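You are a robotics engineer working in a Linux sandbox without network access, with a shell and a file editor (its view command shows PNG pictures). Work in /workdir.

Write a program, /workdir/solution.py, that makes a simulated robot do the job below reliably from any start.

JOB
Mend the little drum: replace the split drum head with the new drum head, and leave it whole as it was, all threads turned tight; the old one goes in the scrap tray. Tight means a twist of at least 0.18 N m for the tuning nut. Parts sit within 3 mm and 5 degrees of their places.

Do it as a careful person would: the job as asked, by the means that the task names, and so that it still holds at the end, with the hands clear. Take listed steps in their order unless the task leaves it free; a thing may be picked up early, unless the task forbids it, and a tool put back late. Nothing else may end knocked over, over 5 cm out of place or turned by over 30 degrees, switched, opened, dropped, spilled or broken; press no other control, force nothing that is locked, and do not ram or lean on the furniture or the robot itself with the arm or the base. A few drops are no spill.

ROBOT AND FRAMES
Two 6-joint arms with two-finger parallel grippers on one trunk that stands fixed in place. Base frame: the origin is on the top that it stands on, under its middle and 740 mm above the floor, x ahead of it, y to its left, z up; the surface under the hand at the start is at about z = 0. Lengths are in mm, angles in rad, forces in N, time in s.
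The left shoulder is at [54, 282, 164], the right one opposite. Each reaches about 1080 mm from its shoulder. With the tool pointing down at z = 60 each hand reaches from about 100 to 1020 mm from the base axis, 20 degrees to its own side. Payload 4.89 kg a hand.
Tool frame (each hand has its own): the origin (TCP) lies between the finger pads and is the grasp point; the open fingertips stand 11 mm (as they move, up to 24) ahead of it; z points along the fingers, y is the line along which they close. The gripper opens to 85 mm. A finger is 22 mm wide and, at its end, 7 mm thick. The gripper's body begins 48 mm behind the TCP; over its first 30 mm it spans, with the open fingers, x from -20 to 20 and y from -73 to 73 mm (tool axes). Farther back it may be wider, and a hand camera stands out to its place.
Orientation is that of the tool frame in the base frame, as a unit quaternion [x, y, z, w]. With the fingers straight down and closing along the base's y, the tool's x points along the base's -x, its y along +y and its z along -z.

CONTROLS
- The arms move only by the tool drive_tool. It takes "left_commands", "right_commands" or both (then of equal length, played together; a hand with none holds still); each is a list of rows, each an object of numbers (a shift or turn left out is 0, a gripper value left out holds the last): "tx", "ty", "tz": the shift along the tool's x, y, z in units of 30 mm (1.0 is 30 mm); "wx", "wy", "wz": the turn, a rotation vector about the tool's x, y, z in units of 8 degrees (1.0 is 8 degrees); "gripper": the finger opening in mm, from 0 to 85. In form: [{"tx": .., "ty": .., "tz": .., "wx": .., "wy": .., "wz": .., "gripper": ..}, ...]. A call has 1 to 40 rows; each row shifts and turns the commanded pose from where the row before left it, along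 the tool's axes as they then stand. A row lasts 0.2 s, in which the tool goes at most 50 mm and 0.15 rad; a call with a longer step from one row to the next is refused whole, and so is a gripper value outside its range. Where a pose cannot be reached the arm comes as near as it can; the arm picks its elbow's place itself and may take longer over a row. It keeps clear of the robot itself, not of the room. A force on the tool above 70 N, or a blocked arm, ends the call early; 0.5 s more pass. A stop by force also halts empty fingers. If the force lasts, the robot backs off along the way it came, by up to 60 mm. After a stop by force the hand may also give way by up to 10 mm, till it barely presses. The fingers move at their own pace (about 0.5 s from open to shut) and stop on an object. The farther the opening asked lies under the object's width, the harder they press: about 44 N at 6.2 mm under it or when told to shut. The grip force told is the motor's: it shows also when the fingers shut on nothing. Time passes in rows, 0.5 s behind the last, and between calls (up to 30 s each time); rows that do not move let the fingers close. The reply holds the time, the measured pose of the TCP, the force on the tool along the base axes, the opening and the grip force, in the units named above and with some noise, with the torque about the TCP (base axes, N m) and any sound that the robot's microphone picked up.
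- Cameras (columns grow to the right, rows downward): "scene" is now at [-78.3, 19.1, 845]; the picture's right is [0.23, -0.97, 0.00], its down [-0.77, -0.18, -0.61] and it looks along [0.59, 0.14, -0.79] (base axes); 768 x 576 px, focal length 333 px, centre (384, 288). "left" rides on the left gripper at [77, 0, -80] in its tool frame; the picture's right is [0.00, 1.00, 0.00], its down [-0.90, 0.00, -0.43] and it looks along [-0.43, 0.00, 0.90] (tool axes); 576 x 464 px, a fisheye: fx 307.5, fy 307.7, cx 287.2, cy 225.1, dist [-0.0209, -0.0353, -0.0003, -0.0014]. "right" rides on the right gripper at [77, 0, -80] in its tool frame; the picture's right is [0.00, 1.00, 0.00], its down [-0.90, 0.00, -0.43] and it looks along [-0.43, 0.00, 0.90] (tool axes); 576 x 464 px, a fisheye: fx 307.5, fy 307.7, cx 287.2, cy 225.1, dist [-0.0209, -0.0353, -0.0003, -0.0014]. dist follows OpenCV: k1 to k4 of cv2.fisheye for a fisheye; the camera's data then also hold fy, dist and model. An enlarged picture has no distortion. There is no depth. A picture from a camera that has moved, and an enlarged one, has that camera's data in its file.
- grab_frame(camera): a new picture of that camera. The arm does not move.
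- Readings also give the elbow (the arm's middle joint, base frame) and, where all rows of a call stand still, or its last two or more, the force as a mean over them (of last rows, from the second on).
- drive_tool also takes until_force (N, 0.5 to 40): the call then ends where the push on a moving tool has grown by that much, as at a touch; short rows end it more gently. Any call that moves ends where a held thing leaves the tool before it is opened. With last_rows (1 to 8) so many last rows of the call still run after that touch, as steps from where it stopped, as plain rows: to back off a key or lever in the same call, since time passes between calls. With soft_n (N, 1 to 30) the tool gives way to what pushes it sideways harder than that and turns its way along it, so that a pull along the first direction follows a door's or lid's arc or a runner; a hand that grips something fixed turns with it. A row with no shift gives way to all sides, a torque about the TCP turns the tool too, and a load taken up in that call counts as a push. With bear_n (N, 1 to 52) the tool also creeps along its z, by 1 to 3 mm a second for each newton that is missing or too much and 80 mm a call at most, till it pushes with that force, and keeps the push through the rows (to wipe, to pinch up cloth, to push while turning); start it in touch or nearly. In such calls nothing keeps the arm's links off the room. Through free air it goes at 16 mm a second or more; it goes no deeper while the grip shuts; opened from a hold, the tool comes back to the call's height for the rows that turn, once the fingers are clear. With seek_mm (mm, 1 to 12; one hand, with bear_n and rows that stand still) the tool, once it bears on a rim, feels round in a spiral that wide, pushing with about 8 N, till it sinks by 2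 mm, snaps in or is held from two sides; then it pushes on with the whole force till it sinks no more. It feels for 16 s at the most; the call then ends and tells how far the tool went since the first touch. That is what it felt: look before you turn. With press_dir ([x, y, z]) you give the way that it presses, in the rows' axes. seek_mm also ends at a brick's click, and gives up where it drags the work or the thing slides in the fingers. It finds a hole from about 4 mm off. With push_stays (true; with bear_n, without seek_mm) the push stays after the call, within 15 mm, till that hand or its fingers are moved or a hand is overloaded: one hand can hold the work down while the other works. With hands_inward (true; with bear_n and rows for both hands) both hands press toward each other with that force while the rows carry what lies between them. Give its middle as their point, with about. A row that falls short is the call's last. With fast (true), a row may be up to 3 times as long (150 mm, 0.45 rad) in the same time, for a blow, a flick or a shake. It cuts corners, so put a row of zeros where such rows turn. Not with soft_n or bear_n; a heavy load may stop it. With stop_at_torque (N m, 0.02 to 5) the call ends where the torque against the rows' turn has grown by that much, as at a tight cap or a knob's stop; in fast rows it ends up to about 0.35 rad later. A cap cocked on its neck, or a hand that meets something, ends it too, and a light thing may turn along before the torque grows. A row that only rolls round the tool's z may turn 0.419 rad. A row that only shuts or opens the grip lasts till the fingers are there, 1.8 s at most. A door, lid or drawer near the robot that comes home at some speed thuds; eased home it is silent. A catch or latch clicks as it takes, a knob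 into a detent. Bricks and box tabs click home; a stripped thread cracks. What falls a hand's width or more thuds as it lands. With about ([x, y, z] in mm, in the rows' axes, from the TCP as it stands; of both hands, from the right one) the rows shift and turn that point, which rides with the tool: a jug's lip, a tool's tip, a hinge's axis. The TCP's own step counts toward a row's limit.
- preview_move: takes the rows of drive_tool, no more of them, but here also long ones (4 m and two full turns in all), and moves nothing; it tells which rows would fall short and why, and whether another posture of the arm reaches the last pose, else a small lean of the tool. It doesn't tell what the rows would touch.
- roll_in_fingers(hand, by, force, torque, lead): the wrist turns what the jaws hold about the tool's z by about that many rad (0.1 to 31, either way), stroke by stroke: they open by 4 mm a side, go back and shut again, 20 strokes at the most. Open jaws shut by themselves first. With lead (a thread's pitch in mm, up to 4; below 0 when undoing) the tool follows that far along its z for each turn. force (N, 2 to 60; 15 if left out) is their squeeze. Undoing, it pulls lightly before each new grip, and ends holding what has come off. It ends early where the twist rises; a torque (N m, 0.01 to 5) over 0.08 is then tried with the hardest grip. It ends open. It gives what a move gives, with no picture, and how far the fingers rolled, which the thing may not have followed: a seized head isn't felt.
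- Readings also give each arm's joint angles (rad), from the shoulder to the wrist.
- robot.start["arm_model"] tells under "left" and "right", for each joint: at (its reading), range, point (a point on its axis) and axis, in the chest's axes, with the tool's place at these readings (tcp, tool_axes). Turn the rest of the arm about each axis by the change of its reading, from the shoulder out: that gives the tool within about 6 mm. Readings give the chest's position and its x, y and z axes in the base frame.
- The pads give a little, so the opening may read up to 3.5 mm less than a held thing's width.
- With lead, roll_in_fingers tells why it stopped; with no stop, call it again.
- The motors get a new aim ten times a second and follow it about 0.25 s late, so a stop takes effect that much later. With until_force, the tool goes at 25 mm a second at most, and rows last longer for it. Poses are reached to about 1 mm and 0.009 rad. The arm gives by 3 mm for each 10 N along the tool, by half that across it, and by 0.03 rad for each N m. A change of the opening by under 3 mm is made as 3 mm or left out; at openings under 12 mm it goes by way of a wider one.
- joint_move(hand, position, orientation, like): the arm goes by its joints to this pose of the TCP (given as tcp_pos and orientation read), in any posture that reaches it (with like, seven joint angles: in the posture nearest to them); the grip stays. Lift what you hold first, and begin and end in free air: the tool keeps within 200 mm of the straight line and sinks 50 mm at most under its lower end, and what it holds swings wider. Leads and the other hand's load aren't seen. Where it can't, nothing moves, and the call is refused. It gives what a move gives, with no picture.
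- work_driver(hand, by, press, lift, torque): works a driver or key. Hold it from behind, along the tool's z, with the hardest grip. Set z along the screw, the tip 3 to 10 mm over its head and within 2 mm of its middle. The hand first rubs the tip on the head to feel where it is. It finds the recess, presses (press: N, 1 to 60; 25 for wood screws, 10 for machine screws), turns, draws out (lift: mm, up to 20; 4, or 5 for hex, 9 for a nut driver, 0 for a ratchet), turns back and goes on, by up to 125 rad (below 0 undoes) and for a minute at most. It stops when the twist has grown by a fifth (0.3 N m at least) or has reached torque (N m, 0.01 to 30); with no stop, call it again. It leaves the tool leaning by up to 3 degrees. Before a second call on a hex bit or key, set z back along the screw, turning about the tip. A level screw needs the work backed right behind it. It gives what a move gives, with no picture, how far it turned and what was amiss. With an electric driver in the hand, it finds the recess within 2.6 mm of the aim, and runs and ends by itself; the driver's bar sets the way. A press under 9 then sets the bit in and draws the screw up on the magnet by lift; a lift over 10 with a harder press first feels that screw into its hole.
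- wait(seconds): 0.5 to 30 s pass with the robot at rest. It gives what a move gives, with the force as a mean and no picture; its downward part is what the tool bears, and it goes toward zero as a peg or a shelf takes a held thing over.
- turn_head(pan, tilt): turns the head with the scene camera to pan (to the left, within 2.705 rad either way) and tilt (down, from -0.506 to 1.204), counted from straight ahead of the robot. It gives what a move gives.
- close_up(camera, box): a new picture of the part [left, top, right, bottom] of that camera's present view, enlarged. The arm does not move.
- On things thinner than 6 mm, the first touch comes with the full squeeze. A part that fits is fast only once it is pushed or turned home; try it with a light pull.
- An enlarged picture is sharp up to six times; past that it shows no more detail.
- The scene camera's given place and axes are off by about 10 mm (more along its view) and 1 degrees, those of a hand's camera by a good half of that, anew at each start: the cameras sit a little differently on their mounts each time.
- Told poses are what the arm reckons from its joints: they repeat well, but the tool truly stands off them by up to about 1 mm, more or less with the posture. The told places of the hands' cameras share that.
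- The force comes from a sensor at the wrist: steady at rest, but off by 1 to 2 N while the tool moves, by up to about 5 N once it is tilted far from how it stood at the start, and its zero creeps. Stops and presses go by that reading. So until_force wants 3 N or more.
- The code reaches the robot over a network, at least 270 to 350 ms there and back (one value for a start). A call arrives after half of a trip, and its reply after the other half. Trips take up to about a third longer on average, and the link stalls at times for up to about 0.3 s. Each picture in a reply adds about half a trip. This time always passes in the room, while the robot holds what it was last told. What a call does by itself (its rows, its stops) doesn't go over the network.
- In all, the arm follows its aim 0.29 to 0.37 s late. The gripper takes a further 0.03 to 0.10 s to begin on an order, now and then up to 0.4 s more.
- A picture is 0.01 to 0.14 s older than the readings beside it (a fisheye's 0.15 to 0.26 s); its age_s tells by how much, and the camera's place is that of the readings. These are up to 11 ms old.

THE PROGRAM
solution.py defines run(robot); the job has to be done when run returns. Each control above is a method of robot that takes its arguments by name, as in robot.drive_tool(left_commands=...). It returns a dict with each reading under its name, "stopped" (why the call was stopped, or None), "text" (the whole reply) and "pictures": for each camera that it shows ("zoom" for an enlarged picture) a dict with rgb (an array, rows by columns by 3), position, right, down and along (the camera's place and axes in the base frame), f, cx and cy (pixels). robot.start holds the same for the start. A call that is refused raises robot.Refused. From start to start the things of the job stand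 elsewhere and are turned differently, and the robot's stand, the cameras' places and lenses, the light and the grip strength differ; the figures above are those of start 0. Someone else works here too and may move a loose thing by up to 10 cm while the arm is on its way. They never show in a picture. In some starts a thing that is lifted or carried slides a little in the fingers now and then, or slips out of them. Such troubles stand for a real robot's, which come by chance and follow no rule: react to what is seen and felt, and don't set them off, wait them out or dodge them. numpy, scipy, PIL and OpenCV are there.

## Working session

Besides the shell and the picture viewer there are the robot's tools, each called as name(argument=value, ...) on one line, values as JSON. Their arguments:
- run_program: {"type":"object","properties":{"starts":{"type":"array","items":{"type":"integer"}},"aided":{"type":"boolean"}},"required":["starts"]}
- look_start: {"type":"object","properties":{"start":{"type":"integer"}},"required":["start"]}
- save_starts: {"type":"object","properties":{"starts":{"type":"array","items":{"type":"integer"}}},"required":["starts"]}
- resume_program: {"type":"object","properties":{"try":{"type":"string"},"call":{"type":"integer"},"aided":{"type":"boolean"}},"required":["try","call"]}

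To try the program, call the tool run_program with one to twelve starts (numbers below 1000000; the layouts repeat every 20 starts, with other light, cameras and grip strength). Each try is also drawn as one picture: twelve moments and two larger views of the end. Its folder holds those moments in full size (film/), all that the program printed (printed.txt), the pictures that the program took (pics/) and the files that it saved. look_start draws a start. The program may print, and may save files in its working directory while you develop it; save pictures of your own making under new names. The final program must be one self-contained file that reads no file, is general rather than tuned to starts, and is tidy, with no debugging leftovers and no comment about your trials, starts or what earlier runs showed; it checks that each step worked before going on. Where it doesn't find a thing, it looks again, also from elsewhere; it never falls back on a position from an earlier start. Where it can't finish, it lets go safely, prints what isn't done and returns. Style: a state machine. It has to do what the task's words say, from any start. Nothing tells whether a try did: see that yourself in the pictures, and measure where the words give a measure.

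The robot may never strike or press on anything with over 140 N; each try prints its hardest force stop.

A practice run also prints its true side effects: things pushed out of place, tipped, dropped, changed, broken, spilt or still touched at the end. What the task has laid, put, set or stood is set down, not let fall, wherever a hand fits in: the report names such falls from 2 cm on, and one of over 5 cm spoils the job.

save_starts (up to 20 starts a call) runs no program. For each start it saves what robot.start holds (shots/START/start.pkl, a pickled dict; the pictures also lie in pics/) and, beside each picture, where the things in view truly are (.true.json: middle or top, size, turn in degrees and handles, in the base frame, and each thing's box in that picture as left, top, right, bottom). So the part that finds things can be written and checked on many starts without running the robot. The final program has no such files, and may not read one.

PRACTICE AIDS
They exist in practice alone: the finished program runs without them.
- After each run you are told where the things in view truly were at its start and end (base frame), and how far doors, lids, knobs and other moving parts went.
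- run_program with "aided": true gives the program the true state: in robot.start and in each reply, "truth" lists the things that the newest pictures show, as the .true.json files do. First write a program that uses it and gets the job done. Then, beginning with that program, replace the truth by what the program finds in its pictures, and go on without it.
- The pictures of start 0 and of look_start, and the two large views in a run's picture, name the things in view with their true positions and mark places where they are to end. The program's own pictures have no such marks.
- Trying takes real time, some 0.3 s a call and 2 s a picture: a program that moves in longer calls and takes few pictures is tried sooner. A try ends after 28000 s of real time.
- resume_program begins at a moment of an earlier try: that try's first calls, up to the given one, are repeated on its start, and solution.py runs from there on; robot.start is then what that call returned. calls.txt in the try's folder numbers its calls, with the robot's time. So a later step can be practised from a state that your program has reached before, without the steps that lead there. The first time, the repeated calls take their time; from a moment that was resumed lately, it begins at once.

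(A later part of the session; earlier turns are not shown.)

```bash
cd /workdir && cat p_see.py p_cam.py; cat build.py devlog.py lq.sh st.py; ls runs | tail -30
```

```text
# ---------------------------------------------------------------- finding things in pictures

def logs(colours):
    return np.log(np.maximum(colours, 0) + 6.0)


def yellowness(colours):
    c = logs(colours)
    return 2 * c[..., 1] - c[..., 0] - c[..., 2]


def ring_mean(image, inner, outer, step):
    n = int(math.ceil(outer / step))
    radius = np.hypot(*np.mgrid[-n:n + 1, -n:n + 1]) * step
    kernel = ((radius >= inner) & (radius <= outer)).astype(np.float32)
    return cv2.filter2D(image.astype(np.float32), -1, kernel / kernel.sum(), borderType=cv2.BORDER_REPLICATE)


def peaks(score, least, apart, most):
    """Indices of the highest local maxima."""
    tops = np.argwhere((score >= ndimage.maximum_filter(score, apart)) & (score > least))
    return [tuple(i) for i in sorted(tops.tolist(), key=lambda i: -score[tuple(i)])[:most]]


def hole_middle(view, guess, radius):
    """Middle of a small dark round hole in a level face, from its edge."""
    middle = np.array(guess, float)
    outward, radii = spokes(32), np.linspace(radius - 2.0, radius + 2.0, 41)
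    for _ in range(3):
        colours, _ = view.sample(middle + outward[:, None] * radii[:, None])
        rise = ndimage.gaussian_filter1d(colours[..., :2].sum(-1), 3, axis=1, order=1, mode='nearest')
        edge = radii[rise.argmax(1)]
        fit = least_squares(lambda q: outward[:, :2] @ q[:2] + q[2] - edge, [0, 0, radius], loss='cauchy', f_scale=0.2)
        middle[:2] += fit.x[:2]
    return middle, fit.x[2]


def find_nuts(view, around, z, reach):
    """Upright nuts (a brass disc with a dark hole) whose tops are at about height z, the clearest first."""
    step = 0.7
    points, colours, seen = view.plan(around, z, reach, step)
    brass, light = yellowness(colours), logs(colours)[..., :2].mean(-1)
    disc = np.minimum(ring_mean(brass, 4.5, 8, step), ring_mean(brass, 8, 11, step) + 0.1)
    brassy = disc - ring_mean(brass, 17, 22, step)
    holed = ring_mean(light, 4.5, 8, step) - ring_mean(light, 0, 2.4, step)
    score = np.tanh(brassy) * holed * (ring_mean(seen, 0, 8, step) > 0.99)
    score[(brassy < 0.25) | (holed < 0.25) | (disc < 0.3)] = 0
    found = []
    for index in peaks(score, 0.1, 25, 8):
        middle, radius = hole_middle(view, points[index], NUT_HOLE)
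        rim, _ = view.sample(middle + spokes(16)[:, None] * np.linspace(9, 11, 5)[:, None])
        if abs(radius - NUT_HOLE) < 0.9 and np.percentile(yellowness(rim).mean(1), 15) > 0.3:
            found.append(middle)
    return found


def stud_places(drum, z):
    """drum is (x, y, direction of the first stud)."""
    return np.array([at(drum, z) + STUD_CIRCLE * heading(drum[2] + k * THIRD) for k in range(3)])


def tints(colours):
    """Red over green, green over blue, and brightness, as logarithms."""
    c = logs(colours)
    return np.stack([c[..., 0] - c[..., 1], c[..., 1] - c[..., 2], c[..., 1]], -1)


def table_tint(view):
    """The wood's tint in this picture, which tells the camera's cast and exposure."""
    found = tints(view.rgb[::4, ::4]).reshape(-1, 3)
    wooden = ((found > (0.24, 0.2, 3.2)) & (found < (0.75, 1.0, np.inf))).all(1)
    return np.median(found[wooden] if wooden.mean() > 0.01 else found, 0)


def likeness(view, colours, thing):
    """From 0 to 1, how much these colours are like those of the thing."""
    off = (tints(cv2.GaussianBlur(colours, (0, 0), 0.8)) - table_tint(view) - TINTS[thing]) / (0.16, 0.16, 0.55)
    return np.exp(-0.5 * (off ** 4).sum(-1))


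def find_skin(view, thing, z):
    """Rough middle of a drum skin at height z, or None. The split one has a dark gash, the new one has none."""
    step = 3.0
    points, colours, seen = view.plan(WORK_AREA, z, 560, step)
    skin = likeness(view, colours, thing) * seen
    light = tints(colours)[..., 2]
    score = ring_mean(skin, 35, 72, step) - 1.5 * ring_mean(skin, 92, 110, step)
    for index in peaks(score, 0.5, 31, 4):
        radius = np.linalg.norm(points - points[index], axis=-1)
        gash = np.median(light[radius < 70]) - np.percentile(light[radius < 35], 3)
        if (gash > 0.5) == (thing == 'split head') and seen[radius < 105].all() and base_distance(points[index]) > 170:
            disc = (skin > 0.5) & (radius < 92)
            return points[disc].mean(0)
    return None


def find_tray(view):
    """Middle and turn of the dark square tray, or None."""
    step = 3.0
    points, colours, seen = view.plan(WORK_AREA, TRAY_TOP * 0.8, 600, step)
    off = tints(cv2.GaussianBlur(colours, (0, 0), 0.8)) - table_tint(view)
    grey = (off[..., 0] < -0.25) & (off[..., 0] > -0.6) & (off[..., 2] < 0.45) & seen
    grey = ndimage.binary_opening(ndimage.binary_fill_holes(ndimage.binary_closing(grey, iterations=2)), iterations=5)
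    labels, count = ndimage.label(grey)
    for label in range(1, count + 1):
        cells = points[labels == label][:, :2].astype(np.float32)
        middle, sides, degrees = cv2.minAreaRect(cells)
        filled = len(cells) * step ** 2 > 0.88 * sides[0] * sides[1]
        if filled and max(abs(side / 2 - TRAY_HALF) for side in sides) < 14:
            return np.array([*middle, wrap(math.radians(degrees), math.pi / 2)])
    return None


def find_circle(view, around, z, edge, reach):
    """Rough middle of a level round edge at height z near `around`, or None."""
    radius, change = edge
    step = 1.5
    points, colours, seen = view.plan(around, z, reach + radius + 6, step)
    slopes = np.gradient(cv2.GaussianBlur(tints(colours) @ change, (0, 0), 1.0))
    firm = seen / np.sqrt(slopes[0] ** 2 + slopes[1] ** 2 + 0.025 ** 2)
    n = int(radius / step) + 3
    outward = np.mgrid[-n:n + 1, -n:n + 1] * step
    ring = np.abs(np.hypot(*outward) - radius) < 1.2
    score = sum(cv2.filter2D(slope * firm, -1, ring * along / radius / ring.sum(), borderType=cv2.BORDER_CONSTANT)
                for slope, along in zip(slopes, outward))
    score[np.linalg.norm(points - at(around, z), axis=-1) > reach] = 0
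    best = np.unravel_index(score.argmax(), score.shape)
    return points[best] if score[best] > 0.33 else None


def fit_circle(view, guess, edge):
    """Middle of a level round edge, with the height that its size in the picture tells, or None."""
    radius, change = edge
    middle = np.array(guess, float)
    outward = spokes(180)
    for span in (7.0, 3.0, 1.5):
        radii = np.arange(radius - span - 1, radius + span + 1, 0.1)
        colours, seen = view.sample(middle + outward[:, None] * radii[:, None])
        rise = ndimage.gaussian_filter1d(tints(colours) @ change, 5, axis=1, order=1, mode='nearest')
        found, used = radii[rise.argmax(1)], seen.all(1)
        if used.mean() < 0.6:
            return None
        fit = least_squares(lambda q: (outward[:, :2] @ q[:2] + q[2] - found)[used], [0, 0, np.median(found)],
                            loss='cauchy', f_scale=span / 6)
        middle = view.place + (middle + at(fit.x, 0) - view.place) * radius / fit.x[2]
    return middle if (np.abs(fit.fun) < 0.6).sum() > 0.55 * len(outward) else None


def bar_angles(view, middle, z, bars):
    """Directions of the three bars at height z around `middle`, each with how clearly (0 to 1) its sides show."""
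    inner, outer, half = bars
    count = 600
    angles = np.arange(3 * count) * THIRD / count
    out = np.stack([np.cos(angles), np.sin(angles), 0 * angles], -1)[:, None]
    along, across = at(middle, z) + out * np.linspace(inner, outer, 12)[:, None], np.cross(UP, out)
    sides = []
    for side in (-1, 1):
        within, beyond = (tints(view.sample(along + across * side * (half + shift))[0]) for shift in (-0.9, 0.9))
        change = np.linalg.norm((beyond - within) * (2.0, 1.0, 0.7), axis=-1)
        sides.append((change / np.hypot(change, 0.5)).mean(1))
    score = ndimage.gaussian_filter1d(np.sqrt(sides[0] * sides[1]), 1.5, mode='wrap')
    first = score.reshape(3, count).sum(0).argmax()
    found = []
    for k in range(3):
        near = first + k * count + np.arange(-10, 11)
        clear = score[near % len(score)]
        weight = np.maximum(clear - 0.7 * clear.max(), 0) + 1e-9
        found.append((weight @ near / weight.sum() * THIRD / count, clear.max()))
    return found


def bars_turn(view, middle, z, bars):
    """Direction of the bar that points most nearly ahead, or None if fewer than two bars show."""
    clear = [angle - k * THIRD for k, (angle, shown) in enumerate(bar_angles(view, middle, z, bars)) if shown > 0.45]
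    return wrap(np.median(clear), THIRD) if len(clear) >= 2 else None


def brass_spots(view, around, z):
    """Places at height z that may hold a nut, the nearest to `around` first; far ones must show more clearly."""
    step = 2.0
    points, colours, seen = view.plan(WORK_AREA, z, 720, step)
    off = tints(colours) - table_tint(view)
    brass = off[..., 1] - np.maximum(off[..., 0], 0)
    score = ring_mean(brass, 0, 9, step) - np.maximum(ring_mean(brass, 22, 30, step), 0)
    away = np.linalg.norm(points - at(around, z), axis=-1)
    clear = [index for index in peaks(score * (ring_mean(seen, 0, 15, step) > 0.99), 0.27, 13, 60)
             if score[index] > 0.27 + min(away[index], 120) / 1000]
    return [points[index] for index in sorted(clear, key=lambda index: away[index])]


def resting_nuts(xy, floor):
    """The ways a nut can rest at this place: middle of its barrel's end, and its axis from there to its head.

    On its side it lies level or with its barrel down; the slope taken here is half way between."""
    yield at(xy, floor), UP
    yield at(xy, floor + NUT_LENGTH), -UP
    for angle in np.arange(0, 2 * math.pi, math.pi / 36):
        axis = heading(angle) * math.cos(0.16) + UP * math.sin(0.16)
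        yield at(at(xy, 0) - axis * NUT_BARREL, floor + 9.7), axis


def nut_pose(view, spot, floor):
    """Barrel end and axis of the loose nut at about `spot`, by matching its outline and its hole; or None."""
    step, reach, half = 0.4, 40.0, 65
    level = floor + NUT_LENGTH / 2
    points, colours, _ = view.plan(spot, level, reach, step)
    shades = tints(cv2.GaussianBlur(colours, (0, 0), 1.2))
    off = shades - np.median(shades.reshape(-1, 3), 0)
    brass = ndimage.binary_opening((off[..., 1] > 0.4) | (off[..., 2] > 0.7) & (off[..., 0] < -0.15), iterations=2)
    labels, _ = ndimage.label(ndimage.binary_fill_holes(ndimage.binary_closing(brass, iterations=3)))
    central = labels[np.linalg.norm(points - at(spot, level), axis=-1) < 14]
    if not central.any():
        return None
    brass = labels == np.bincount(central[central > 0]).argmax()
    dark = np.clip(np.median(shades[brass][:, 2]) - shades[..., 2], 0, 1) * brass
    circle = spokes(24)[:, :2]

    def drawn(end, axis, *parts):
        canvas = np.zeros((2 * half + 1, 2 * half + 1), np.float32)
        for radius, stations in parts:
            rims = np.vstack([end + axis * s + radius * circle @ null_space([axis]).T for s in stations])
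            rims = view.place + (rims - view.place) * (level - view.place[2]) / (rims[:, 2:] - view.place[2])
            cells = np.round(((rims[:, :2] - spot[:2]) / step + half)[:, ::-1] * 16).astype(np.int32)
            cv2.fillConvexPoly(canvas, cv2.convexHull(cells), 1.0, shift=4)
        return canvas

    matches = []
    for end, axis in resting_nuts(spot, floor):
        outline = drawn(end, axis, (BARREL_RADIUS, (0, NUT_BARREL)), (NUT_RADIUS, (NUT_BARREL, NUT_LENGTH)))
        hole = drawn(end, axis, (NUT_HOLE, (NUT_LENGTH if axis @ (view.place - end) > 0 else 0,)))
        shared = cv2.matchTemplate(brass.astype(np.float32), outline, cv2.TM_CCORR)
        overlap = shared / (outline.sum() + brass.sum() - shared)
        score = overlap + 4 * cv2.matchTemplate((dark - 0.3).astype(np.float32), hole, cv2.TM_CCORR) / outline.sum()
        i, j = np.unravel_index(score.argmax(), score.shape)
        matches.append((score[i, j], overlap[i, j], end + points[i + half, j + half] - at(spot, level), axis))
    _, overlap, end, axis = max(matches, key=lambda match: match[0])
    if overlap < 0.7:
        return None
    if abs(axis[2]) > 0.9:
        end[:2] = hole_middle(view, at(end, floor + NUT_LENGTH), NUT_HOLE)[0][:2]
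    return end, axis
"""Replaces a little drum's split head.

The left hand's camera finds the things, and the left hand works the tuning nuts. The hoop and the heads are wider
than a gripper opens, so both hands carry them between their fingers. Lengths are in mm, angles in rad, forces in N."""

import itertools
import math
from collections import Counter, namedtuple
from contextlib import suppress

import cv2
import numpy as np
from scipy import ndimage
from scipy.linalg import null_space
from scipy.optimize import least_squares
from scipy.spatial.transform import Rotation

UP = np.array([0.0, 0.0, 1.0])


def turn(vector):
    return Rotation.from_rotvec(vector).as_matrix()


def heading(angle):
    return np.array([math.cos(angle), math.sin(angle), 0.0])


def spokes(count):
    """Level directions all round."""
    return np.array([heading(2 * math.pi * k / count) for k in range(count)])


def wrap(angle, period=2 * math.pi):
    return (angle + period / 2) % period - period / 2


def at(xy, z):
    return np.array([xy[0], xy[1], z], float)


class View:
    """A picture with its camera. `mount` is the camera's misplacement (shift, turn) in the axes of `carrier`."""

    def __init__(self, picture, carrier=np.eye(3), mount=np.zeros(6)):
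        self.rgb = np.asarray(picture['rgb'], np.float32)
        self.told_place = np.array(picture['position'], float)
        self.told_axes = np.array([picture[k] for k in ('right', 'down', 'along')], float).T
        self.focal = np.array([picture['f'], picture.get('fy', picture['f'])])
        self.centre = np.array([picture['cx'], picture['cy']])
        self.dist = np.array(picture['dist']) if picture.get('model') == 'fisheye' else None
        self.carrier = carrier
        self.set_mount(mount)

    def set_mount(self, mount):
        self.place = self.told_place + self.carrier @ mount[:3]
        self.axes = turn(self.carrier @ mount[3:]) @ self.told_axes

    def project(self, points):
        q = (np.asarray(points, float) - self.place) @ self.axes
        if self.dist is None:
            return q[..., :2] / np.maximum(q[..., 2:], 1e-6) * self.focal + self.centre
        side = np.maximum(np.hypot(q[..., 0], q[..., 1]), 1e-9)
        angle = np.minimum(np.arctan2(side, q[..., 2]), 1.4)
        bent = angle * (1 + sum(k * angle ** (2 * i + 2) for i, k in enumerate(self.dist)))
        return q[..., :2] * (bent / side)[..., None] * self.focal + self.centre

    def on_plane(self, pixel, z):
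        q = (np.asarray(pixel, float) - self.centre) / self.focal
        if self.dist is None:
            ray = np.append(q, 1.0)
        else:
            bent = angle = max(np.linalg.norm(q), 1e-9)
            for _ in range(12):
                angle = bent / (1 + sum(k * angle ** (2 * i + 2) for i, k in enumerate(self.dist)))
            ray = np.append(q / bent * math.sin(angle), math.cos(angle))
        ray = self.axes @ ray
        return self.place + ray * (z - self.place[2]) / ray[2]

    def sample(self, points):
        """Colours at these points of the room, and whether each is in the picture."""
        px = (self.project(points) - 0.5).astype(np.float32)
        flat = px.reshape(-1, px.shape[-2], 2)
        colours = cv2.remap(self.rgb, flat[..., 0], flat[..., 1], cv2.INTER_LINEAR, borderMode=cv2.BORDER_REPLICATE)
        height, width = self.rgb.shape[:2]
        inside = (px[..., 0] > 1) & (px[..., 0] < width - 2) & (px[..., 1] > 1) & (px[..., 1] < height - 2)
        return colours.reshape(px.shape[:-1] + (3,)), inside

    def plan(self, middle, z, reach, step):
        """The level plane at height z as seen from straight above: its points, their colours, which are seen."""
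        ticks = np.arange(-reach, reach + step / 2, step)
        x, y = np.meshgrid(middle[0] + ticks, middle[1] + ticks, indexing='ij')
        points = np.stack([x, y, np.full_like(x, z)], -1)
        return (points,) + self.sample(points)
import sys,os,glob
# build.py final | dev [stop=STATE] [resume=TRY:CALL] [extra=file]
parts='p_cam p_const p_see p_move p_room p_hand p_ring p_nut p_job'.split()
s=''.join(open(p+'.py').read() for p in parts)
open('vis.py','w').write(s)
o=dict(a.split('=') for a in sys.argv[2:])
if sys.argv[1]=='dev':
    res=None; base=0
    if 'resume' in o:
        t,c=o['resume'].split(':'); res=open(glob.glob(f'runs/{t}*/state_{c}.pkl')[0],'rb').read(); base=int(c)
    s+=f"\nSTOP={o.get('stop')!r}\nMAXSET={o.get('maxset',99)}\nBASE={base}\nRESUME={res!r}\n"+open('devlog.py').read()
    if 'extra' in o: s+='\n'+open(o['extra']).read()
open('solution.py','w').write(s); compile(s,'solution.py','exec')


# ======== development wrapper
import pickle, os, time, traceback, sys
np.set_printoptions(suppress=True,precision=2,linewidth=200)
_log=open('log.txt','w'); _n=[0]; _seen=[]
def L(*a):
    print(*a,file=_log); _log.flush()
TRUTH=True
def _truth(r,tag,always=False):
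    tt=[f"{t['name'][:8]}{[int(v) for v in t['centre']]}y{int(t['yaw'])}t{t['tilt']}".replace(' ','') for t in r.get('truth',[]) if 'centre' in t and any(k in t['name'] for k in('nut','hoop','head'))]
    new=[x for x in tt if x not in _seen]; _seen[:]=(_seen+new)[-12:]
    if new or always: L(tag,' '.join(new))
_do=Arms.do
def _do2(self,control,**kw):
    if _n[0]>1000: L('!!!!! too long'); raise SystemExit
    r=_do(self,control,**kw); _n[0]+=1
    if control in('drive_tool','wait','roll_in_fingers'):
        hs=[h for h in HANDS if h+'_commands' in kw] or ['left']
        st=[f.name for f in traceback.extract_stack()[:-1] if f.name not in('drive','follow','move','work','run','_run_code','_run_module_as_main','<module>','run_path','_run_module_code','wrapped')]
        if TRUTH and 'truth' in r: _truth(r,'   ~')
        L(f"{_n[0]+BASE} t={r['time_s']} {'>'.join(st[-3:])} n={len(kw.get(hs[0]+'_commands',[]))}",' | '.join(f"{h[0]} {self.pose(h)[:4]} F={r[h+'_contact_force']} M={r[h+'_moment']} w={r[h+'_width']}" for h in hs),(r['stopped'] or '')[:110],[l for l in r['text'].split('\n') if l.startswith(('sound','heard','sank','went'))] or '')
    elif control in('close_up','grab_frame'):
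        _truth(r,f'{_n[0]+BASE} {control}',True)
    return r
Arms.do=_do2
_reach=Arms.reaches
def _reach2(self,ways):
    ok=_reach(self,ways); _n[0]+=1
    if not ok: L(_n[0]+BASE,'unreachable',{h:p[:4] for h,p in ways[-1].items()})
    return ok
Arms.reaches=_reach2
def _wrap(cls,name,show=True):
    f=getattr(cls,name)
    def wrapped(self,*a,**k):
        r=f(self,*a,**k)
        short=lambda x:{k:short(v) for k,v in x.items()} if isinstance(x,dict) else [short(y) for y in x] if isinstance(x,(tuple,list)) else '' if isinstance(x,View) else round(x,2) if isinstance(x,float) else x.lean if isinstance(x,Cradle) else x
        L('   =',name,short(r)); return r
    setattr(cls,name,wrapped)
for c,ns in ((Scout,('locate','calibrate')),(Carrier,('plan','loads')),(NutHand,('tighten','start_on','sweep')),(Mender,('find_loose_nut','see_hoop_on_drum','see_tray'))):
    for n in ns:
        if n!='loads': _wrap(c,n)
def _state(name):
    f=getattr(Mender,name)
    def wrapped(self):
        keep={k:v for k,v in self.__dict__.items() if k not in('arms','scout','nuts','carrier','room')}
        pickle.dump(dict(state=name,keep=keep,things=self.room.things,open_by=self.room.open_by,mount=self.scout.mount,last=self.nuts.last_seen),open(f'state_{_n[0]+BASE}.pkl','wb'))
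        L('#####',name,_n[0]+BASE)
        if name==STOP: raise SystemExit
        return f(self)
    setattr(Mender,name,wrapped)
for n in Mender.STEPS: _state(n)
_lg=Mender.let_go; _sb=[0]
def _lg2(self):
    _sb[0]+=1; L('!!!!! setback',sys.exc_info()[1])
    if _sb[0]>=MAXSET: raise SystemExit
    return _lg(self)
Mender.let_go=_lg2
def run(robot):
    m=Mender(robot); state='survey'; m.scrapped=True if RESUME else False
    if RESUME:
        d=pickle.loads(RESUME); m.__dict__.update(d['keep']); m.room.things=d['things']; m.room.open_by=d['open_by']; m.scout.mount=d['mount']; state=d['state']; m.mounted=set(m.mounted); m.nuts.last_seen=d.get('last',m.nuts.last_seen)
    try: m.work(state)
    except SystemExit: pass
    except Exception: L(traceback.format_exc()); print('CRASH',traceback.format_exc().splitlines()[-1])
#!/bin/bash
# lq.sh RUN from to [truth names to keep]
python3 lg.py $1 $2 $3 | python3 -c "
import sys,re
keep='${4:-none}'
for l in sys.stdin:
    l=l.rstrip()
    if l.startswith(' ~') or re.match(r'\d+ (close_up|grab_frame)',l):
        t=[x for x in l.split()[1:] if re.match(keep,x)]
        if t: print(' ~',' '.join(t))
    elif 'unreachable' not in l and '= sweep' not in l: print(l.replace('(left hand): ','')[:${5:-135}])
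"
import sys,glob,re
# st.py RUN : one line per start
for d in sorted(glob.glob(f'runs/{sys.argv[1]}_*')):
    ls=open(d+'/log.txt').read().split('\n'); out=[]; n=0
    for l in ls:
        m=re.match(r'(\d+) ',l)
        if m: n=int(m.group(1))
        if l.startswith('#####'): s=l.split(); out.append(''.join(w[0] for w in s[1].split('_'))+('f' if s[1].endswith('off') else '')+s[2])
        if l.startswith('!!!!!'): out.append(f'[{n}:{l[14:70]}]')
        if '= tighten' in l: out.append('T'+'/'.join(re.findall(r'-?\d+\.\d+',l.replace('float64',''))))
        if '= plan' in l: out.append('L'+re.search(r'plan \[(-?[\d.]+)',l).group(1))
        if l.startswith('Traceback'): out.append('CRASH')
    print(d.split('_')[-1],' '.join(out),'end',n)
030_start59
031_start0
031_start10
031_start12
031_start14
031_start16
031_start19
031_start2
031_start3
031_start5
031_start6
031_start8
031_start9
032_start3
033_start8
034_start3
035_start8
036_start3
037_start100
037_start101
037_start102
037_start103
037_start104
037_start105
037_start106
037_start107
037_start108
037_start109
037_start110
037_start111
```

```bash
cd /workdir && ls runs/037_start105 | head; sed -n 305,378p runs/037_start105/calls.txt | cut -c1-200; cat runs/037_start105/printed.txt
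```

```text
calls.txt
film
film.png
pics
printed.txt
solution.py
305 573.9 s preview_move
306 574.2 s preview_move
307 574.5 s preview_move
308 574.9 s preview_move
309 575.2 s preview_move
310 578.6 s drive_tool
311 578.9 s close_up
312 579.5 s preview_move
313 583.0 s drive_tool
314 583.2 s close_up
315 585.6 s drive_tool
316 585.9 s preview_move
317 586.3 s preview_move
318 590.9 s drive_tool
319 592.1 s drive_tool
320 593.3 s drive_tool
321 595.6 s drive_tool
322 597.6 s drive_tool
323 598.8 s drive_tool
324 600.0 s drive_tool
325 601.2 s drive_tool
326 602.3 s drive_tool
327 604.5 s drive_tool
328 605.7 s drive_tool
329 607.9 s drive_tool
330 609.1 s drive_tool
331 611.3 s drive_tool
332 612.4 s drive_tool
333 614.6 s drive_tool
334 616.4 s drive_tool
335 618.0 s drive_tool
336 619.2 s drive_tool
337 620.8 s drive_tool
338 622.0 s drive_tool
339 623.6 s drive_tool
340 627.4 s drive_tool
341 627.8 s preview_move
342 628.1 s preview_move
343 628.4 s preview_move
344 628.8 s preview_move
345 629.1 s preview_move
346 629.4 s preview_move
347 629.8 s preview_move
348 630.1 s preview_move
349 630.4 s preview_move
350 630.7 s preview_move
351 631.1 s preview_move
352 631.4 s preview_move
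353 631.8 s preview_move
354 632.1 s preview_move
355 632.4 s preview_move
356 632.7 s preview_move
357 633.1 s preview_move
358 633.4 s preview_move
359 633.7 s preview_move
360 634.0 s preview_move
361 634.4 s preview_move
362 634.7 s preview_move
363 635.0 s preview_move
364 635.3 s preview_move
365 635.7 s preview_move
366 636.0 s preview_move
367 636.4 s preview_move
368 636.6 s preview_move
369 637.0 s preview_move
370 637.3 s preview_move
371 637.6 s preview_move
372 638.0 s preview_move
373 638.3 s preview_move
374 642.9 s drive_tool
375 643.2 s close_up
376 643.8 s preview_move
377 646.8 s drive_tool
378 647.1 s grab_frame
Setback while putting the hoop back: the hands feel nothing between them.
Setback while putting the hoop back: the hoop is not to be seen.
Setback while putting the hoop back: the left hand has no way to where it is needed.
Setback while putting the hoop back: the hoop is not to be seen.
Setback while putting the hoop back: the left hand has no way to where it is needed.
Setback while putting the hoop back: the left hand has no way to where it is needed.
Not done: putting the hoop back; seating the hoop; putting the tuning nuts back; tightening the tuning nuts; checking the finished drum.
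```

```bash
cd /workdir && ./lq.sh 030_start57 270 360 hoop 200 | cut -c1-210
```

```text
270 lower>shift c 383.7 105.4 105.9 dz0.4 d189.8 sq 12 11 side 0 -1 up -1.1 -0.3 Mo -0.08 Ms 0.15 -0.23
271 lower>shift c 383.6 104.9 104.2 dz0.6 d189.7 sq 13 13 side 1 -0 up 2.2 3.1 Mo 0.16 Ms 0.04 -0.15
272 carry>release c 384.1 104.9 105.8 dz-0.8 d200.3 sq 0 -0 side 0 -0 up -1.0 0.1 Mo -0.02 Ms -0.00 -0.02
273 carry>release c 383.2 104.9 133.6 dz0.1 d199.6 sq 0 -0 side 0 -0 up -1.9 -1.3 Mo -0.05 Ms 0.00 -0.08
274 carry>release c 384.5 105.2 166.8 dz0.9 d207.5 sq 0 -0 side 1 0 up -1.2 0.1 Mo 0.08 Ms -0.03 -0.04
275 carry>rest c 421.4 -179.1 330.2 dz-60.9 d761.0 sq 0 -0 side 0 0 up -1.7 -0.2 Mo 0.01 Ms 0.03 -0.06
##### seat_head 275
277 hover>travel l 420.3 105.7 299.2 -0.01 F 0.3 0.7 -1.3 M -0.09 0.06 0.01 w 85.2
 = locate [([383.73, 104.25, 95.76]), (-0.39), '']
##### hoop_on 278
312 hover>travel l 327.9 -364.0 224.0 -1.08 F 0.3 0.4 -1.8 M -0.04 0.03 0.02 w 85.2
 = locate [([ 379.18, -459.83, 20.21]), (0.01), '']
315 hover>travel l 421.8 104.5 299.0 -0.00 F 0.0 -0.3 -1.0 M 0.07 -0.02 0.01 w 85.2
 = locate [([384.15, 104.19, 95.77]), (-0.39), '']
317 carry>rest c 409.5 -115.4 361.1 dz1.5 d889.1 sq 0 -1 side 1 -0 up -1.3 -0.2 Mo 0.01 Ms -0.06 -0.14
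 = plan [0.0, [([ 379.18, -459.83, 150. , 1.58]), ([ 379.18, -459.83, 0. , 1.58])], [([ 379.18, -459.83, 150. , 1.58]), ([384.15, 104.19, 150. , 1.18]), ([384.15, 104.19, 96. , 1.18])]]
320 carry>take c 379.1 -458.3 57.9 dz-6.0 d211.6 sq 0 -0 side 0 -0 up -0.9 -0.6 Mo -0.01 Ms 0.02 -0.09
321 take>settle c 379.1 -459.8 60.4 dz-0.2 d208.2 sq -0 -1 side 1 -0 up -1.4 0.0 Mo 0.09 Ms 0.03 -0.14
322 carry>take c 379.2 -459.9 27.0 dz0.4 d208.4 sq 0 -1 side 0 -0 up -0.2 0.2 Mo 0.01 Ms 0.00 -0.11
323 take>settle c 379.2 -460.1 26.4 dz-1.0 d208.9 sq 0 -0 side 0 -0 up -1.1 0.2 Mo -0.04 Ms 0.00 -0.03
324 take>settle c 379.1 -459.5 26.6 dz1.6 d209.7 sq 0 -0 side 1 0 up -1.2 -0.6 Mo 0.08 Ms -0.02 -0.06
325 carry>take c 379.2 -459.9 26.9 dz-0.8 d192.7 sq 8 7 side -1 1 up -0.9 -1.4 Mo 0.14 Ms -0.03 -0.17
326 carry>take c 379.5 -460.0 27.1 dz-1.3 d192.5 sq 12 11 side 0 -0 up 0.2 -0.9 Mo -0.03 Ms 0.00 -0.28
327 take>shift c 379.3 -459.9 29.8 dz-2.1 d192.5 sq 10 10 side 0 0 up -2.4 -1.8 Mo 0.09 Ms 0.09 -0.19
328 take>shift c 379.5 -459.4 37.5 dz-3.1 d192.6 sq 12 11 side 1 0 up -2.3 -2.2 Mo 0.09 Ms 0.15 -0.36
329 take>shift c 379.4 -459.7 47.5 dz-2.8 d192.4 sq 11 11 side 0 -0 up -3.3 -1.7 Mo -0.04 Ms 0.16 -0.33
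330 convey>shift c 379.5 -459.4 175.3 dz-2.4 d192.6 sq 12 12 side 0 1 up -2.2 -2.4 Mo 0.07 Ms 0.13 -0.26
331 tend>shift c 379.9 -460.0 177.5 dz-1.4 d192.5 sq 13 12 side 0 -0 up -3.2 -1.4 Mo -0.03 Ms 0.17 -0.25
332 convey>shift c 381.5 -318.8 177.2 dz-1.5 d192.6 sq 12 12 side 1 0 up -2.4 -1.6 Mo 0.10 Ms 0.24 -0.17
333 tend>shift c 380.9 -318.6 176.8 dz-1.6 d192.6 sq 14 13 side 1 1 up -2.4 -1.3 Mo 0.13 Ms 0.23 -0.24
334 convey>shift c 382.2 -177.8 176.1 dz-0.2 d192.5 sq 13 12 side 0 -0 up -2.5 -1.0 Mo -0.03 Ms 0.27 -0.16
335 tend>shift c 382.0 -178.2 176.6 dz-0.9 d192.4 sq 12 12 side 1 -0 up -2.8 -1.6 Mo 0.06 Ms 0.27 -0.22
336 convey>shift c 384.0 -36.6 176.9 dz-0.3 d192.1 sq 11 12 side 1 -0 up -3.2 -0.7 Mo 0.09 Ms 0.28 -0.11
337 tend>shift c 383.0 -37.1 177.1 dz-1.5 d192.0 sq 11 11 side 0 1 up -3.0 -1.8 Mo 0.10 Ms 0.15 -0.23
338 convey>shift c 384.4 103.9 176.3 dz-0.2 d192.4 sq 11 11 side -1 0 up -2.4 0.0 Mo -0.09 Ms 0.24 -0.18
339 tend>shift c 384.5 103.8 177.2 dz-1.5 d192.1 sq 12 11 side -0 1 up -2.2 -1.6 Mo 0.06 Ms 0.24 -0.24
340 lower>shift c 384.6 104.1 152.6 dz-1.6 d192.1 sq 12 12 side -1 1 up -2.5 -1.5 Mo -0.08 Ms 0.15 -0.16
341 tend>shift c 384.5 104.1 152.3 dz-1.3 d192.1 sq 11 11 side -1 1 up -2.5 -1.5 Mo -0.09 Ms 0.17 -0.15
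342 lower>shift c 384.3 104.6 149.3 dz-1.6 d192.3 sq 11 11 side 0 0 up -2.0 -1.8 Mo 0.02 Ms 0.08 -0.14
343 lower>shift c 384.1 104.5 146.1 dz-0.6 d192.4 sq 9 9 side -0 0 up -1.9 -1.4 Mo -0.01 Ms 0.20 -0.21
344 lower>shift c 384.6 104.4 143.0 dz-1.4 d192.4 sq 11 10 side -2 1 up -0.7 -1.7 Mo 0.04 Ms 0.11 -0.20
345 lower>shift c 384.6 104.2 141.6 dz0.9 d192.4 sq 12 12 side -1 -0 up 3.5 1.3 Mo -0.04 Ms 0.18 -0.15
346 rub>shift c 384.8 104.0 139.4 dz-1.5 d192.4 sq 11 10 side -1 1 up -2.8 -1.0 Mo 0.01 Ms 0.15 -0.18
347 lower>shift c 384.6 104.2 136.9 dz-1.9 d192.1 sq 12 11 side 0 0 up -3.1 -1.0 Mo 0.04 Ms 0.12 -0.23
348 lower>shift c 384.6 104.3 134.0 dz-1.0 d192.3 sq 12 11 side -0 0 up -3.1 -0.5 Mo -0.03 Ms 0.23 -0.19
349 lower>shift c 384.8 104.0 131.4 dz-1.4 d192.2 sq 12 12 side -0 -0 up -2.1 -1.3 Mo -0.08 Ms 0.16 -0.09
350 lower>shift c 384.5 104.2 128.2 dz-1.0 d192.2 sq 12 10 side -0 1 up -2.5 -0.7 Mo 0.09 Ms 0.09 -0.16
351 lower>shift c 384.3 104.1 125.2 dz-1.5 d192.3 sq 10 10 side 0 -0 up -2.9 -0.9 Mo -0.03 Ms 0.18 -0.13
352 lower>shift c 384.4 104.3 122.5 dz-1.4 d191.9 sq 12 11 side 0 0 up -2.4 1.0 Mo 0.06 Ms 0.15 -0.15
353 lower>shift c 384.5 104.1 121.5 dz-1.2 d192.4 sq 12 13 side -1 -0 up 3.6 5.8 Mo 0.03 Ms 0.10 -0.09
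354 carry>release c 384.5 104.3 122.0 dz-1.8 d201.6 sq 0 -1 side 0 -0 up -1.0 -0.4 Mo -0.04 Ms 0.02 -0.09
355 carry>release c 384.4 104.2 148.8 dz-0.5 d201.7 sq 1 -1 side 1 -0 up -1.7 -0.7 Mo 0.06 Ms -0.05 -0.09
356 carry>release c 383.6 103.8 176.3 dz-0.5 d208.9 sq -0 -0 side 0 -0 up -1.8 -0.6 Mo -0.01 Ms 0.07 -0.08
357 carry>rest c 421.8 -179.8 329.1 dz-58.5 d760.5 sq -0 -1 side 1 -0 up -1.8 -0.4 Mo 0.03 Ms 0.05 -0.18
##### seat_hoop 357
359 hover>travel l 420.8 104.7 320.2 -0.00 F 0.4 0.1 -1.3 M 0.01 0.05 -0.01 w 85.2
 = locate [([384.16, 104.18, 116.16]), 0.0, '']
 = see_hoop_on_drum [(0.16), {0: ([481.53, 64.9 , 127. ]), 1: ([369.43, 208.15, 127. ]), 2: ([301.2 , 39.82, 127. ])}, {}]
##### nuts_on 360
```

```bash
cd /workdir && python3 build.py dev stop=nuts_on maxset=1; cat lg.py
```

```text
import sys,re,numpy as np
# lg.py run from_call to_call
run=sys.argv[1]; a,b=int(sys.argv[2]),int(sys.argv[3]) if len(sys.argv)>3 else 10**6
import glob
on=False
for l in open(glob.glob(f'runs/{run}/log.txt')[0]):
    m=re.match(r'(\d+) ',l)
    if m: on=a<=int(m.group(1))<=b
    if not on: continue
    l=re.sub(r' +',' ',l.rstrip()).replace('np.float64','').replace('array','')
    hs=re.findall(r'([lr]) \[([^\]]*)\] F=\[([^\]]*)\] M=\[([^\]]*)\] w=([\d.]+)',l)
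    if not hs:
        if not re.match(r'\d+ (close_up|grab_frame) ?$',l): print(l[:230])
        continue
    head=l.split(' '); tag=head[0]+' '+head[2].split('>',1)[-1]
    P=[np.array(h[1].split(),float) for h in hs]; F=[np.array(h[2].split(','),float) for h in hs]; M=[np.array(h[3].split(','),float) for h in hs]
    tail=l.split('w=')[-1].split(' ',1); tail=tail[1][:60] if len(tail)>1 else ''
    tail=tail.replace('stopped in row','ST').replace('(left hand): the force on the tool changed by as mu','force')
    f=lambda v,n=1:' '.join(f'{x:.{n}f}' for x in v)
    if len(hs)==2:
        o=(P[0]-P[1])[:3]; d=np.linalg.norm(o[:2]); o=np.array([o[0],o[1],0])/d; s=np.cross(o,[0,0,1])
        print(tag,'c',f((P[0]+P[1])[:3]/2),f'dz{P[0][2]-P[1][2]:.1f} d{d:.1f} sq',f([F[0]@o,-F[1]@o],0),'side',f([F[0]@s,F[1]@s],0),'up',f([F[0][2],F[1][2]]),'Mo',f([(M[0]+M[1])@o],2),'Ms',f([M[0]@s,M[1]@s],2),tail)
    else: print(tag,hs[0][0],f(P[0][:3]),f'{P[0][3]:.2f} F',f(F[0]),'M',f(M[0],2),'w',hs[0][4],tail)
```

run_program(starts=[105,108], aided=true)

```text
start 105: the program ran to its end; ended at 627 s after 339 calls; force stops 0; side effects: none; picture: runs/038_start105/film.png
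truly, at the start (base frame, mm): drum shell middle [362.0, 99.0, 58.0], turned -60.0 degrees; new drum head middle [375.0, 398.0, 37.0], turned -178.0 degrees; drum hoop middle [363.0, 100.0, 106.0], turned -60.0 degrees; tuning nut middle [442.0, 146.0, 113.0], turned -60.0 degrees; tuning nut middle [260.0, 145.0, 113.0], turned -60.0 degrees; tuning nut middle [352.0, -12.0, 113.0], turned -60.0 degrees; split drum head middle [351.0, 93.0, 95.0], turned -60.0 degrees; scrap top [350.0, -180.0, 4.0], turned -90.0 degrees; drum leaflet middle [632.0, -16.0, 133.0], turned -94.0 degrees; stock box middle [710.0, 500.0, 28.0], turned -89.0 degrees; scrap tray middle [350.0, -180.0, 15.0], turned -90.0 degrees
truly, at the end (base frame, mm): drum shell middle [361.0, 100.0, 58.0], turned -58.0 degrees; new drum head middle [349.0, 93.0, 95.0], turned 163.0 degrees; drum hoop middle [365.0, 15.0, 70.0], turned -112.0 degrees; tuning nut middle [579.0, 340.0, 14.0], turned 68.0 degrees; tuning nut middle [520.0, 580.0, 14.0], turned 67.0 degrees; tuning nut middle [339.0, 640.0, 14.0], turned 113.0 degrees; split drum head middle [353.0, -182.0, 11.0], turned 15.0 degrees; scrap top [353.0, -182.0, 4.0], turned -90.0 degrees; scrap tray middle [353.0, -182.0, 15.0], turned -90.0 degrees; drum leaflet middle [632.0, -16.0, 133.0], turned -94.0 degrees; round block middle [375.0, 398.0, 21.0], turned -178.0 degrees
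Setback while putting the hoop back: the hands feel nothing between them.

start 108: the program ran to its end; ended at 713 s after 377 calls; force stops 0; side effects: dr hoop is still touched; picture: runs/038_start108/film.png
truly, at the start (base frame, mm): drum shell middle [210.0, 116.0, 58.0], turned -69.0 degrees; new drum head middle [304.0, 391.0, 37.0], turned 180.0 degrees; drum hoop middle [211.0, 117.0, 106.0], turned -69.0 degrees; tuning nut middle [296.0, 150.0, 113.0], turned -69.0 degrees; tuning nut middle [116.0, 177.0, 113.0], turned -69.0 degrees; tuning nut middle [182.0, 8.0, 113.0], turned -69.0 degrees; split drum head middle [198.0, 112.0, 95.0], turned -69.0 degrees; scrap top [350.0, -180.0, 4.0], turned -90.0 degrees; drum leaflet middle [619.0, 117.0, 133.0], turned -78.0 degrees; stock box middle [710.0, 500.0, 28.0], turned -89.0 degrees; scrap tray middle [350.0, -180.0, 15.0], turned -90.0 degrees
truly, at the end (base frame, mm): drum shell middle [200.0, 120.0, 58.0], turned -55.0 degrees; new drum head middle [188.0, 113.0, 95.0], turned -143.0 degrees; drum hoop middle [213.0, 117.0, 105.0], turned -69.0 degrees; tuning nut middle [520.0, 459.0, 14.0], turned 68.0 degrees; tuning nut middle [400.0, 59.0, 14.0], turned 112.0 degrees; tuning nut middle [401.0, 600.0, 14.0], turned 112.0 degrees; split drum head middle [352.0, -182.0, 11.0], turned -45.0 degrees; scrap top [351.0, -181.0, 4.0], turned -90.0 degrees; scrap tray middle [351.0, -181.0, 15.0], turned -90.0 degrees; round block middle [304.0, 391.0, 21.0], turned 180.0 degrees; drum leaflet middle [619.0, 117.0, 133.0], turned -78.0 degrees
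Setback while putting the hoop back: the ring does not go down to its place.
```

```bash
cd /workdir; python3 st.py 038; ./lq.sh 038_start105 274 340 'drum.?hoo' 200 | cut -c1-210
```

```text
start105 s1 L0.0 nof43 nof76 nof107 nof140 hof143 L0.0 oho189 L0.0 oho232 nho235 L0.0 sh276 ho279 L0.0 [339:the hands feel nothing between them] end 339
start108 s1 L0.0 nof43 nof76 nof109 nof142 hof145 L0.0 oho190 L0.0 oho233 nho236 L0.42 sh295 ho298 L0.0 [377:the ring does not go down to its place] end 377
274 carry>release c 350.6 92.4 166.1 dz-0.1 d208.2 sq -0 -1 side 0 0 up -1.1 -0.8 Mo 0.05 Ms 0.07 -0.09
275 rest>settle c 350.5 93.0 300.3 dz0.2 d208.4 sq 1 0 side 1 0 up -0.4 -0.6 Mo 0.15 Ms -0.12 0.01
276 rest>settle r 420.7 -559.8 359.9 0.01 F 0.3 0.2 0.0 M -0.03 0.05 0.00 w 40.0
##### seat_head 276
278 hover>travel l 388.1 92.0 298.8 0.00 F 0.8 0.4 0.0 M -0.04 0.14 0.00 w 85.2
 = locate [([351.32, 92.78, 95.65]), (0.57), '']
##### hoop_on 279
313 hover>travel l 299.7 -361.4 223.0 -1.11 F 0.5 0.4 0.3 M -0.05 0.08 0.00 w 85.2
 = locate [([ 352.63, -459.69, 19.95]), (-1.04), '']
316 hover>travel l 389.8 92.3 299.5 -0.01 F 0.5 0.2 0.2 M -0.03 0.05 -0.01 w 85.2
 = locate [([351.38, 92.89, 95.63]), (0.57), '']
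318 rest>settle c 409.5 -115.1 360.5 dz1.6 d889.7 sq 0 -0 side 0 1 up -0.2 -0.5 Mo 0.13 Ms 0.00 -0.07
 = plan [0.0, [([ 352.63, -459.69, 150. , 1.58]), ([ 352.63, -459.69, 0. , 1.58])], [([ 352.63, -459.69, 150. , 1.58]), ([400. , 60. , 150. , 1.1]), ([351.38, 92.89, 150. , 1.1 ]), ([351.38, 92.89, 96
321 carry>take c 352.6 -459.4 61.3 dz-0.4 d208.1 sq -0 -1 side 0 1 up 0.0 0.1 Mo 0.06 Ms 0.01 -0.09
322 take>settle c 352.9 -459.5 60.1 dz-0.7 d209.3 sq 0 0 side 1 0 up 0.0 0.0 Mo 0.12 Ms -0.05 0.01
323 take>settle c 353.2 -460.0 60.5 dz0.1 d208.3 sq 0 0 side 1 0 up -0.6 -0.3 Mo 0.18 Ms -0.07 0.01
324 carry>take c 352.7 -459.6 27.0 dz-0.4 d208.9 sq 0 0 side 1 1 up 0.3 0.3 Mo 0.16 Ms 0.00 0.01
325 take>settle c 352.4 -459.6 26.5 dz0.7 d208.8 sq 0 -0 side 1 1 up 0.3 0.1 Mo 0.24 Ms -0.02 -0.03
 ~ drumhoo[357,-448,10]y-31t0
326 carry>take c 352.9 -459.5 27.0 dz-0.2 d192.7 sq 7 8 side -0 0 up 1.4 -1.7 Mo 0.13 Ms 0.09 -0.03
 ~ drumhoo[358,-448,10]y-30t0
327 carry>take c 353.3 -459.6 27.2 dz-0.4 d192.7 sq 10 11 side -0 0 up 1.9 -1.8 Mo 0.06 Ms 0.10 -0.11
 ~ drumhoo[357,-448,12]y-30t1
328 take>shift c 353.0 -459.6 30.0 dz-1.6 d192.9 sq 12 12 side -0 1 up -0.5 -2.3 Mo 0.05 Ms 0.07 -0.17
 ~ drumhoo[357,-448,18]y-30t6
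329 take>shift c 353.1 -459.5 38.1 dz-2.6 d192.7 sq 10 10 side -0 0 up -1.7 -2.4 Mo 0.00 Ms 0.10 -0.20
 ~ drumhoo[357,-448,26]y-30t11
330 take>shift c 352.9 -459.2 47.8 dz-2.4 d192.8 sq 11 11 side 0 -0 up -1.5 -1.9 Mo 0.00 Ms 0.20 -0.26
 ~ drumhoo[333,-449,125]y-97t95
331 convey>shift c 352.9 -459.8 175.4 dz-2.4 d191.6 sq 10 10 side -0 0 up -1.5 -1.8 Mo -0.11 Ms 0.17 -0.20
 ~ drumhoo[333,-448,127]y-97t95
332 tend>shift c 353.1 -459.8 177.6 dz-0.3 d191.4 sq 9 9 side -0 0 up -1.5 -2.0 Mo -0.03 Ms 0.29 -0.22
 ~ drumhoo[346,-316,128]y-106t96
333 convey>shift c 365.1 -329.9 178.2 dz0.3 d191.8 sq 9 10 side -0 1 up -1.1 -1.8 Mo -0.01 Ms 0.28 -0.18
 ~ drumhoo[347,-316,127]y-106t96
334 tend>shift c 365.3 -330.1 177.7 dz-0.6 d191.6 sq 9 9 side -0 1 up -1.9 -1.6 Mo -0.02 Ms 0.26 -0.22
 ~ drumhoo[360,-183,127]y-114t97
335 convey>shift c 377.1 -199.3 177.1 dz-0.5 d191.6 sq 9 10 side 0 1 up -1.3 -1.7 Mo 0.06 Ms 0.27 -0.22
 ~ drumhoo[359,-184,127]y-114t97
336 tend>shift c 376.9 -199.5 177.2 dz-0.7 d191.7 sq 10 10 side 0 0 up -1.5 -1.5 Mo 0.03 Ms 0.22 -0.22
 ~ drumhoo[379,-55,127]y-104t86
337 convey>shift c 389.0 -70.7 177.7 dz-0.3 d191.8 sq 8 9 side 1 1 up -2.4 -1.0 Mo -0.01 Ms 0.21 -0.18
 ~ drumhoo[380,-54,127]y-103t86
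338 tend>shift c 389.2 -69.6 177.4 dz-0.7 d191.6 sq 10 11 side 1 0 up -2.7 -1.4 Mo -0.11 Ms 0.28 -0.17
 ~ drumhoo[365,15,70]y-112t49
339 convey>shift c 401.4 60.1 178.7 dz-0.7 d184.2 sq -0 -0 side 0 0 up -0.2 -0.2 Mo 0.08 Ms 0.04 -0.00
!!!!! setback the hands feel nothing between them
```

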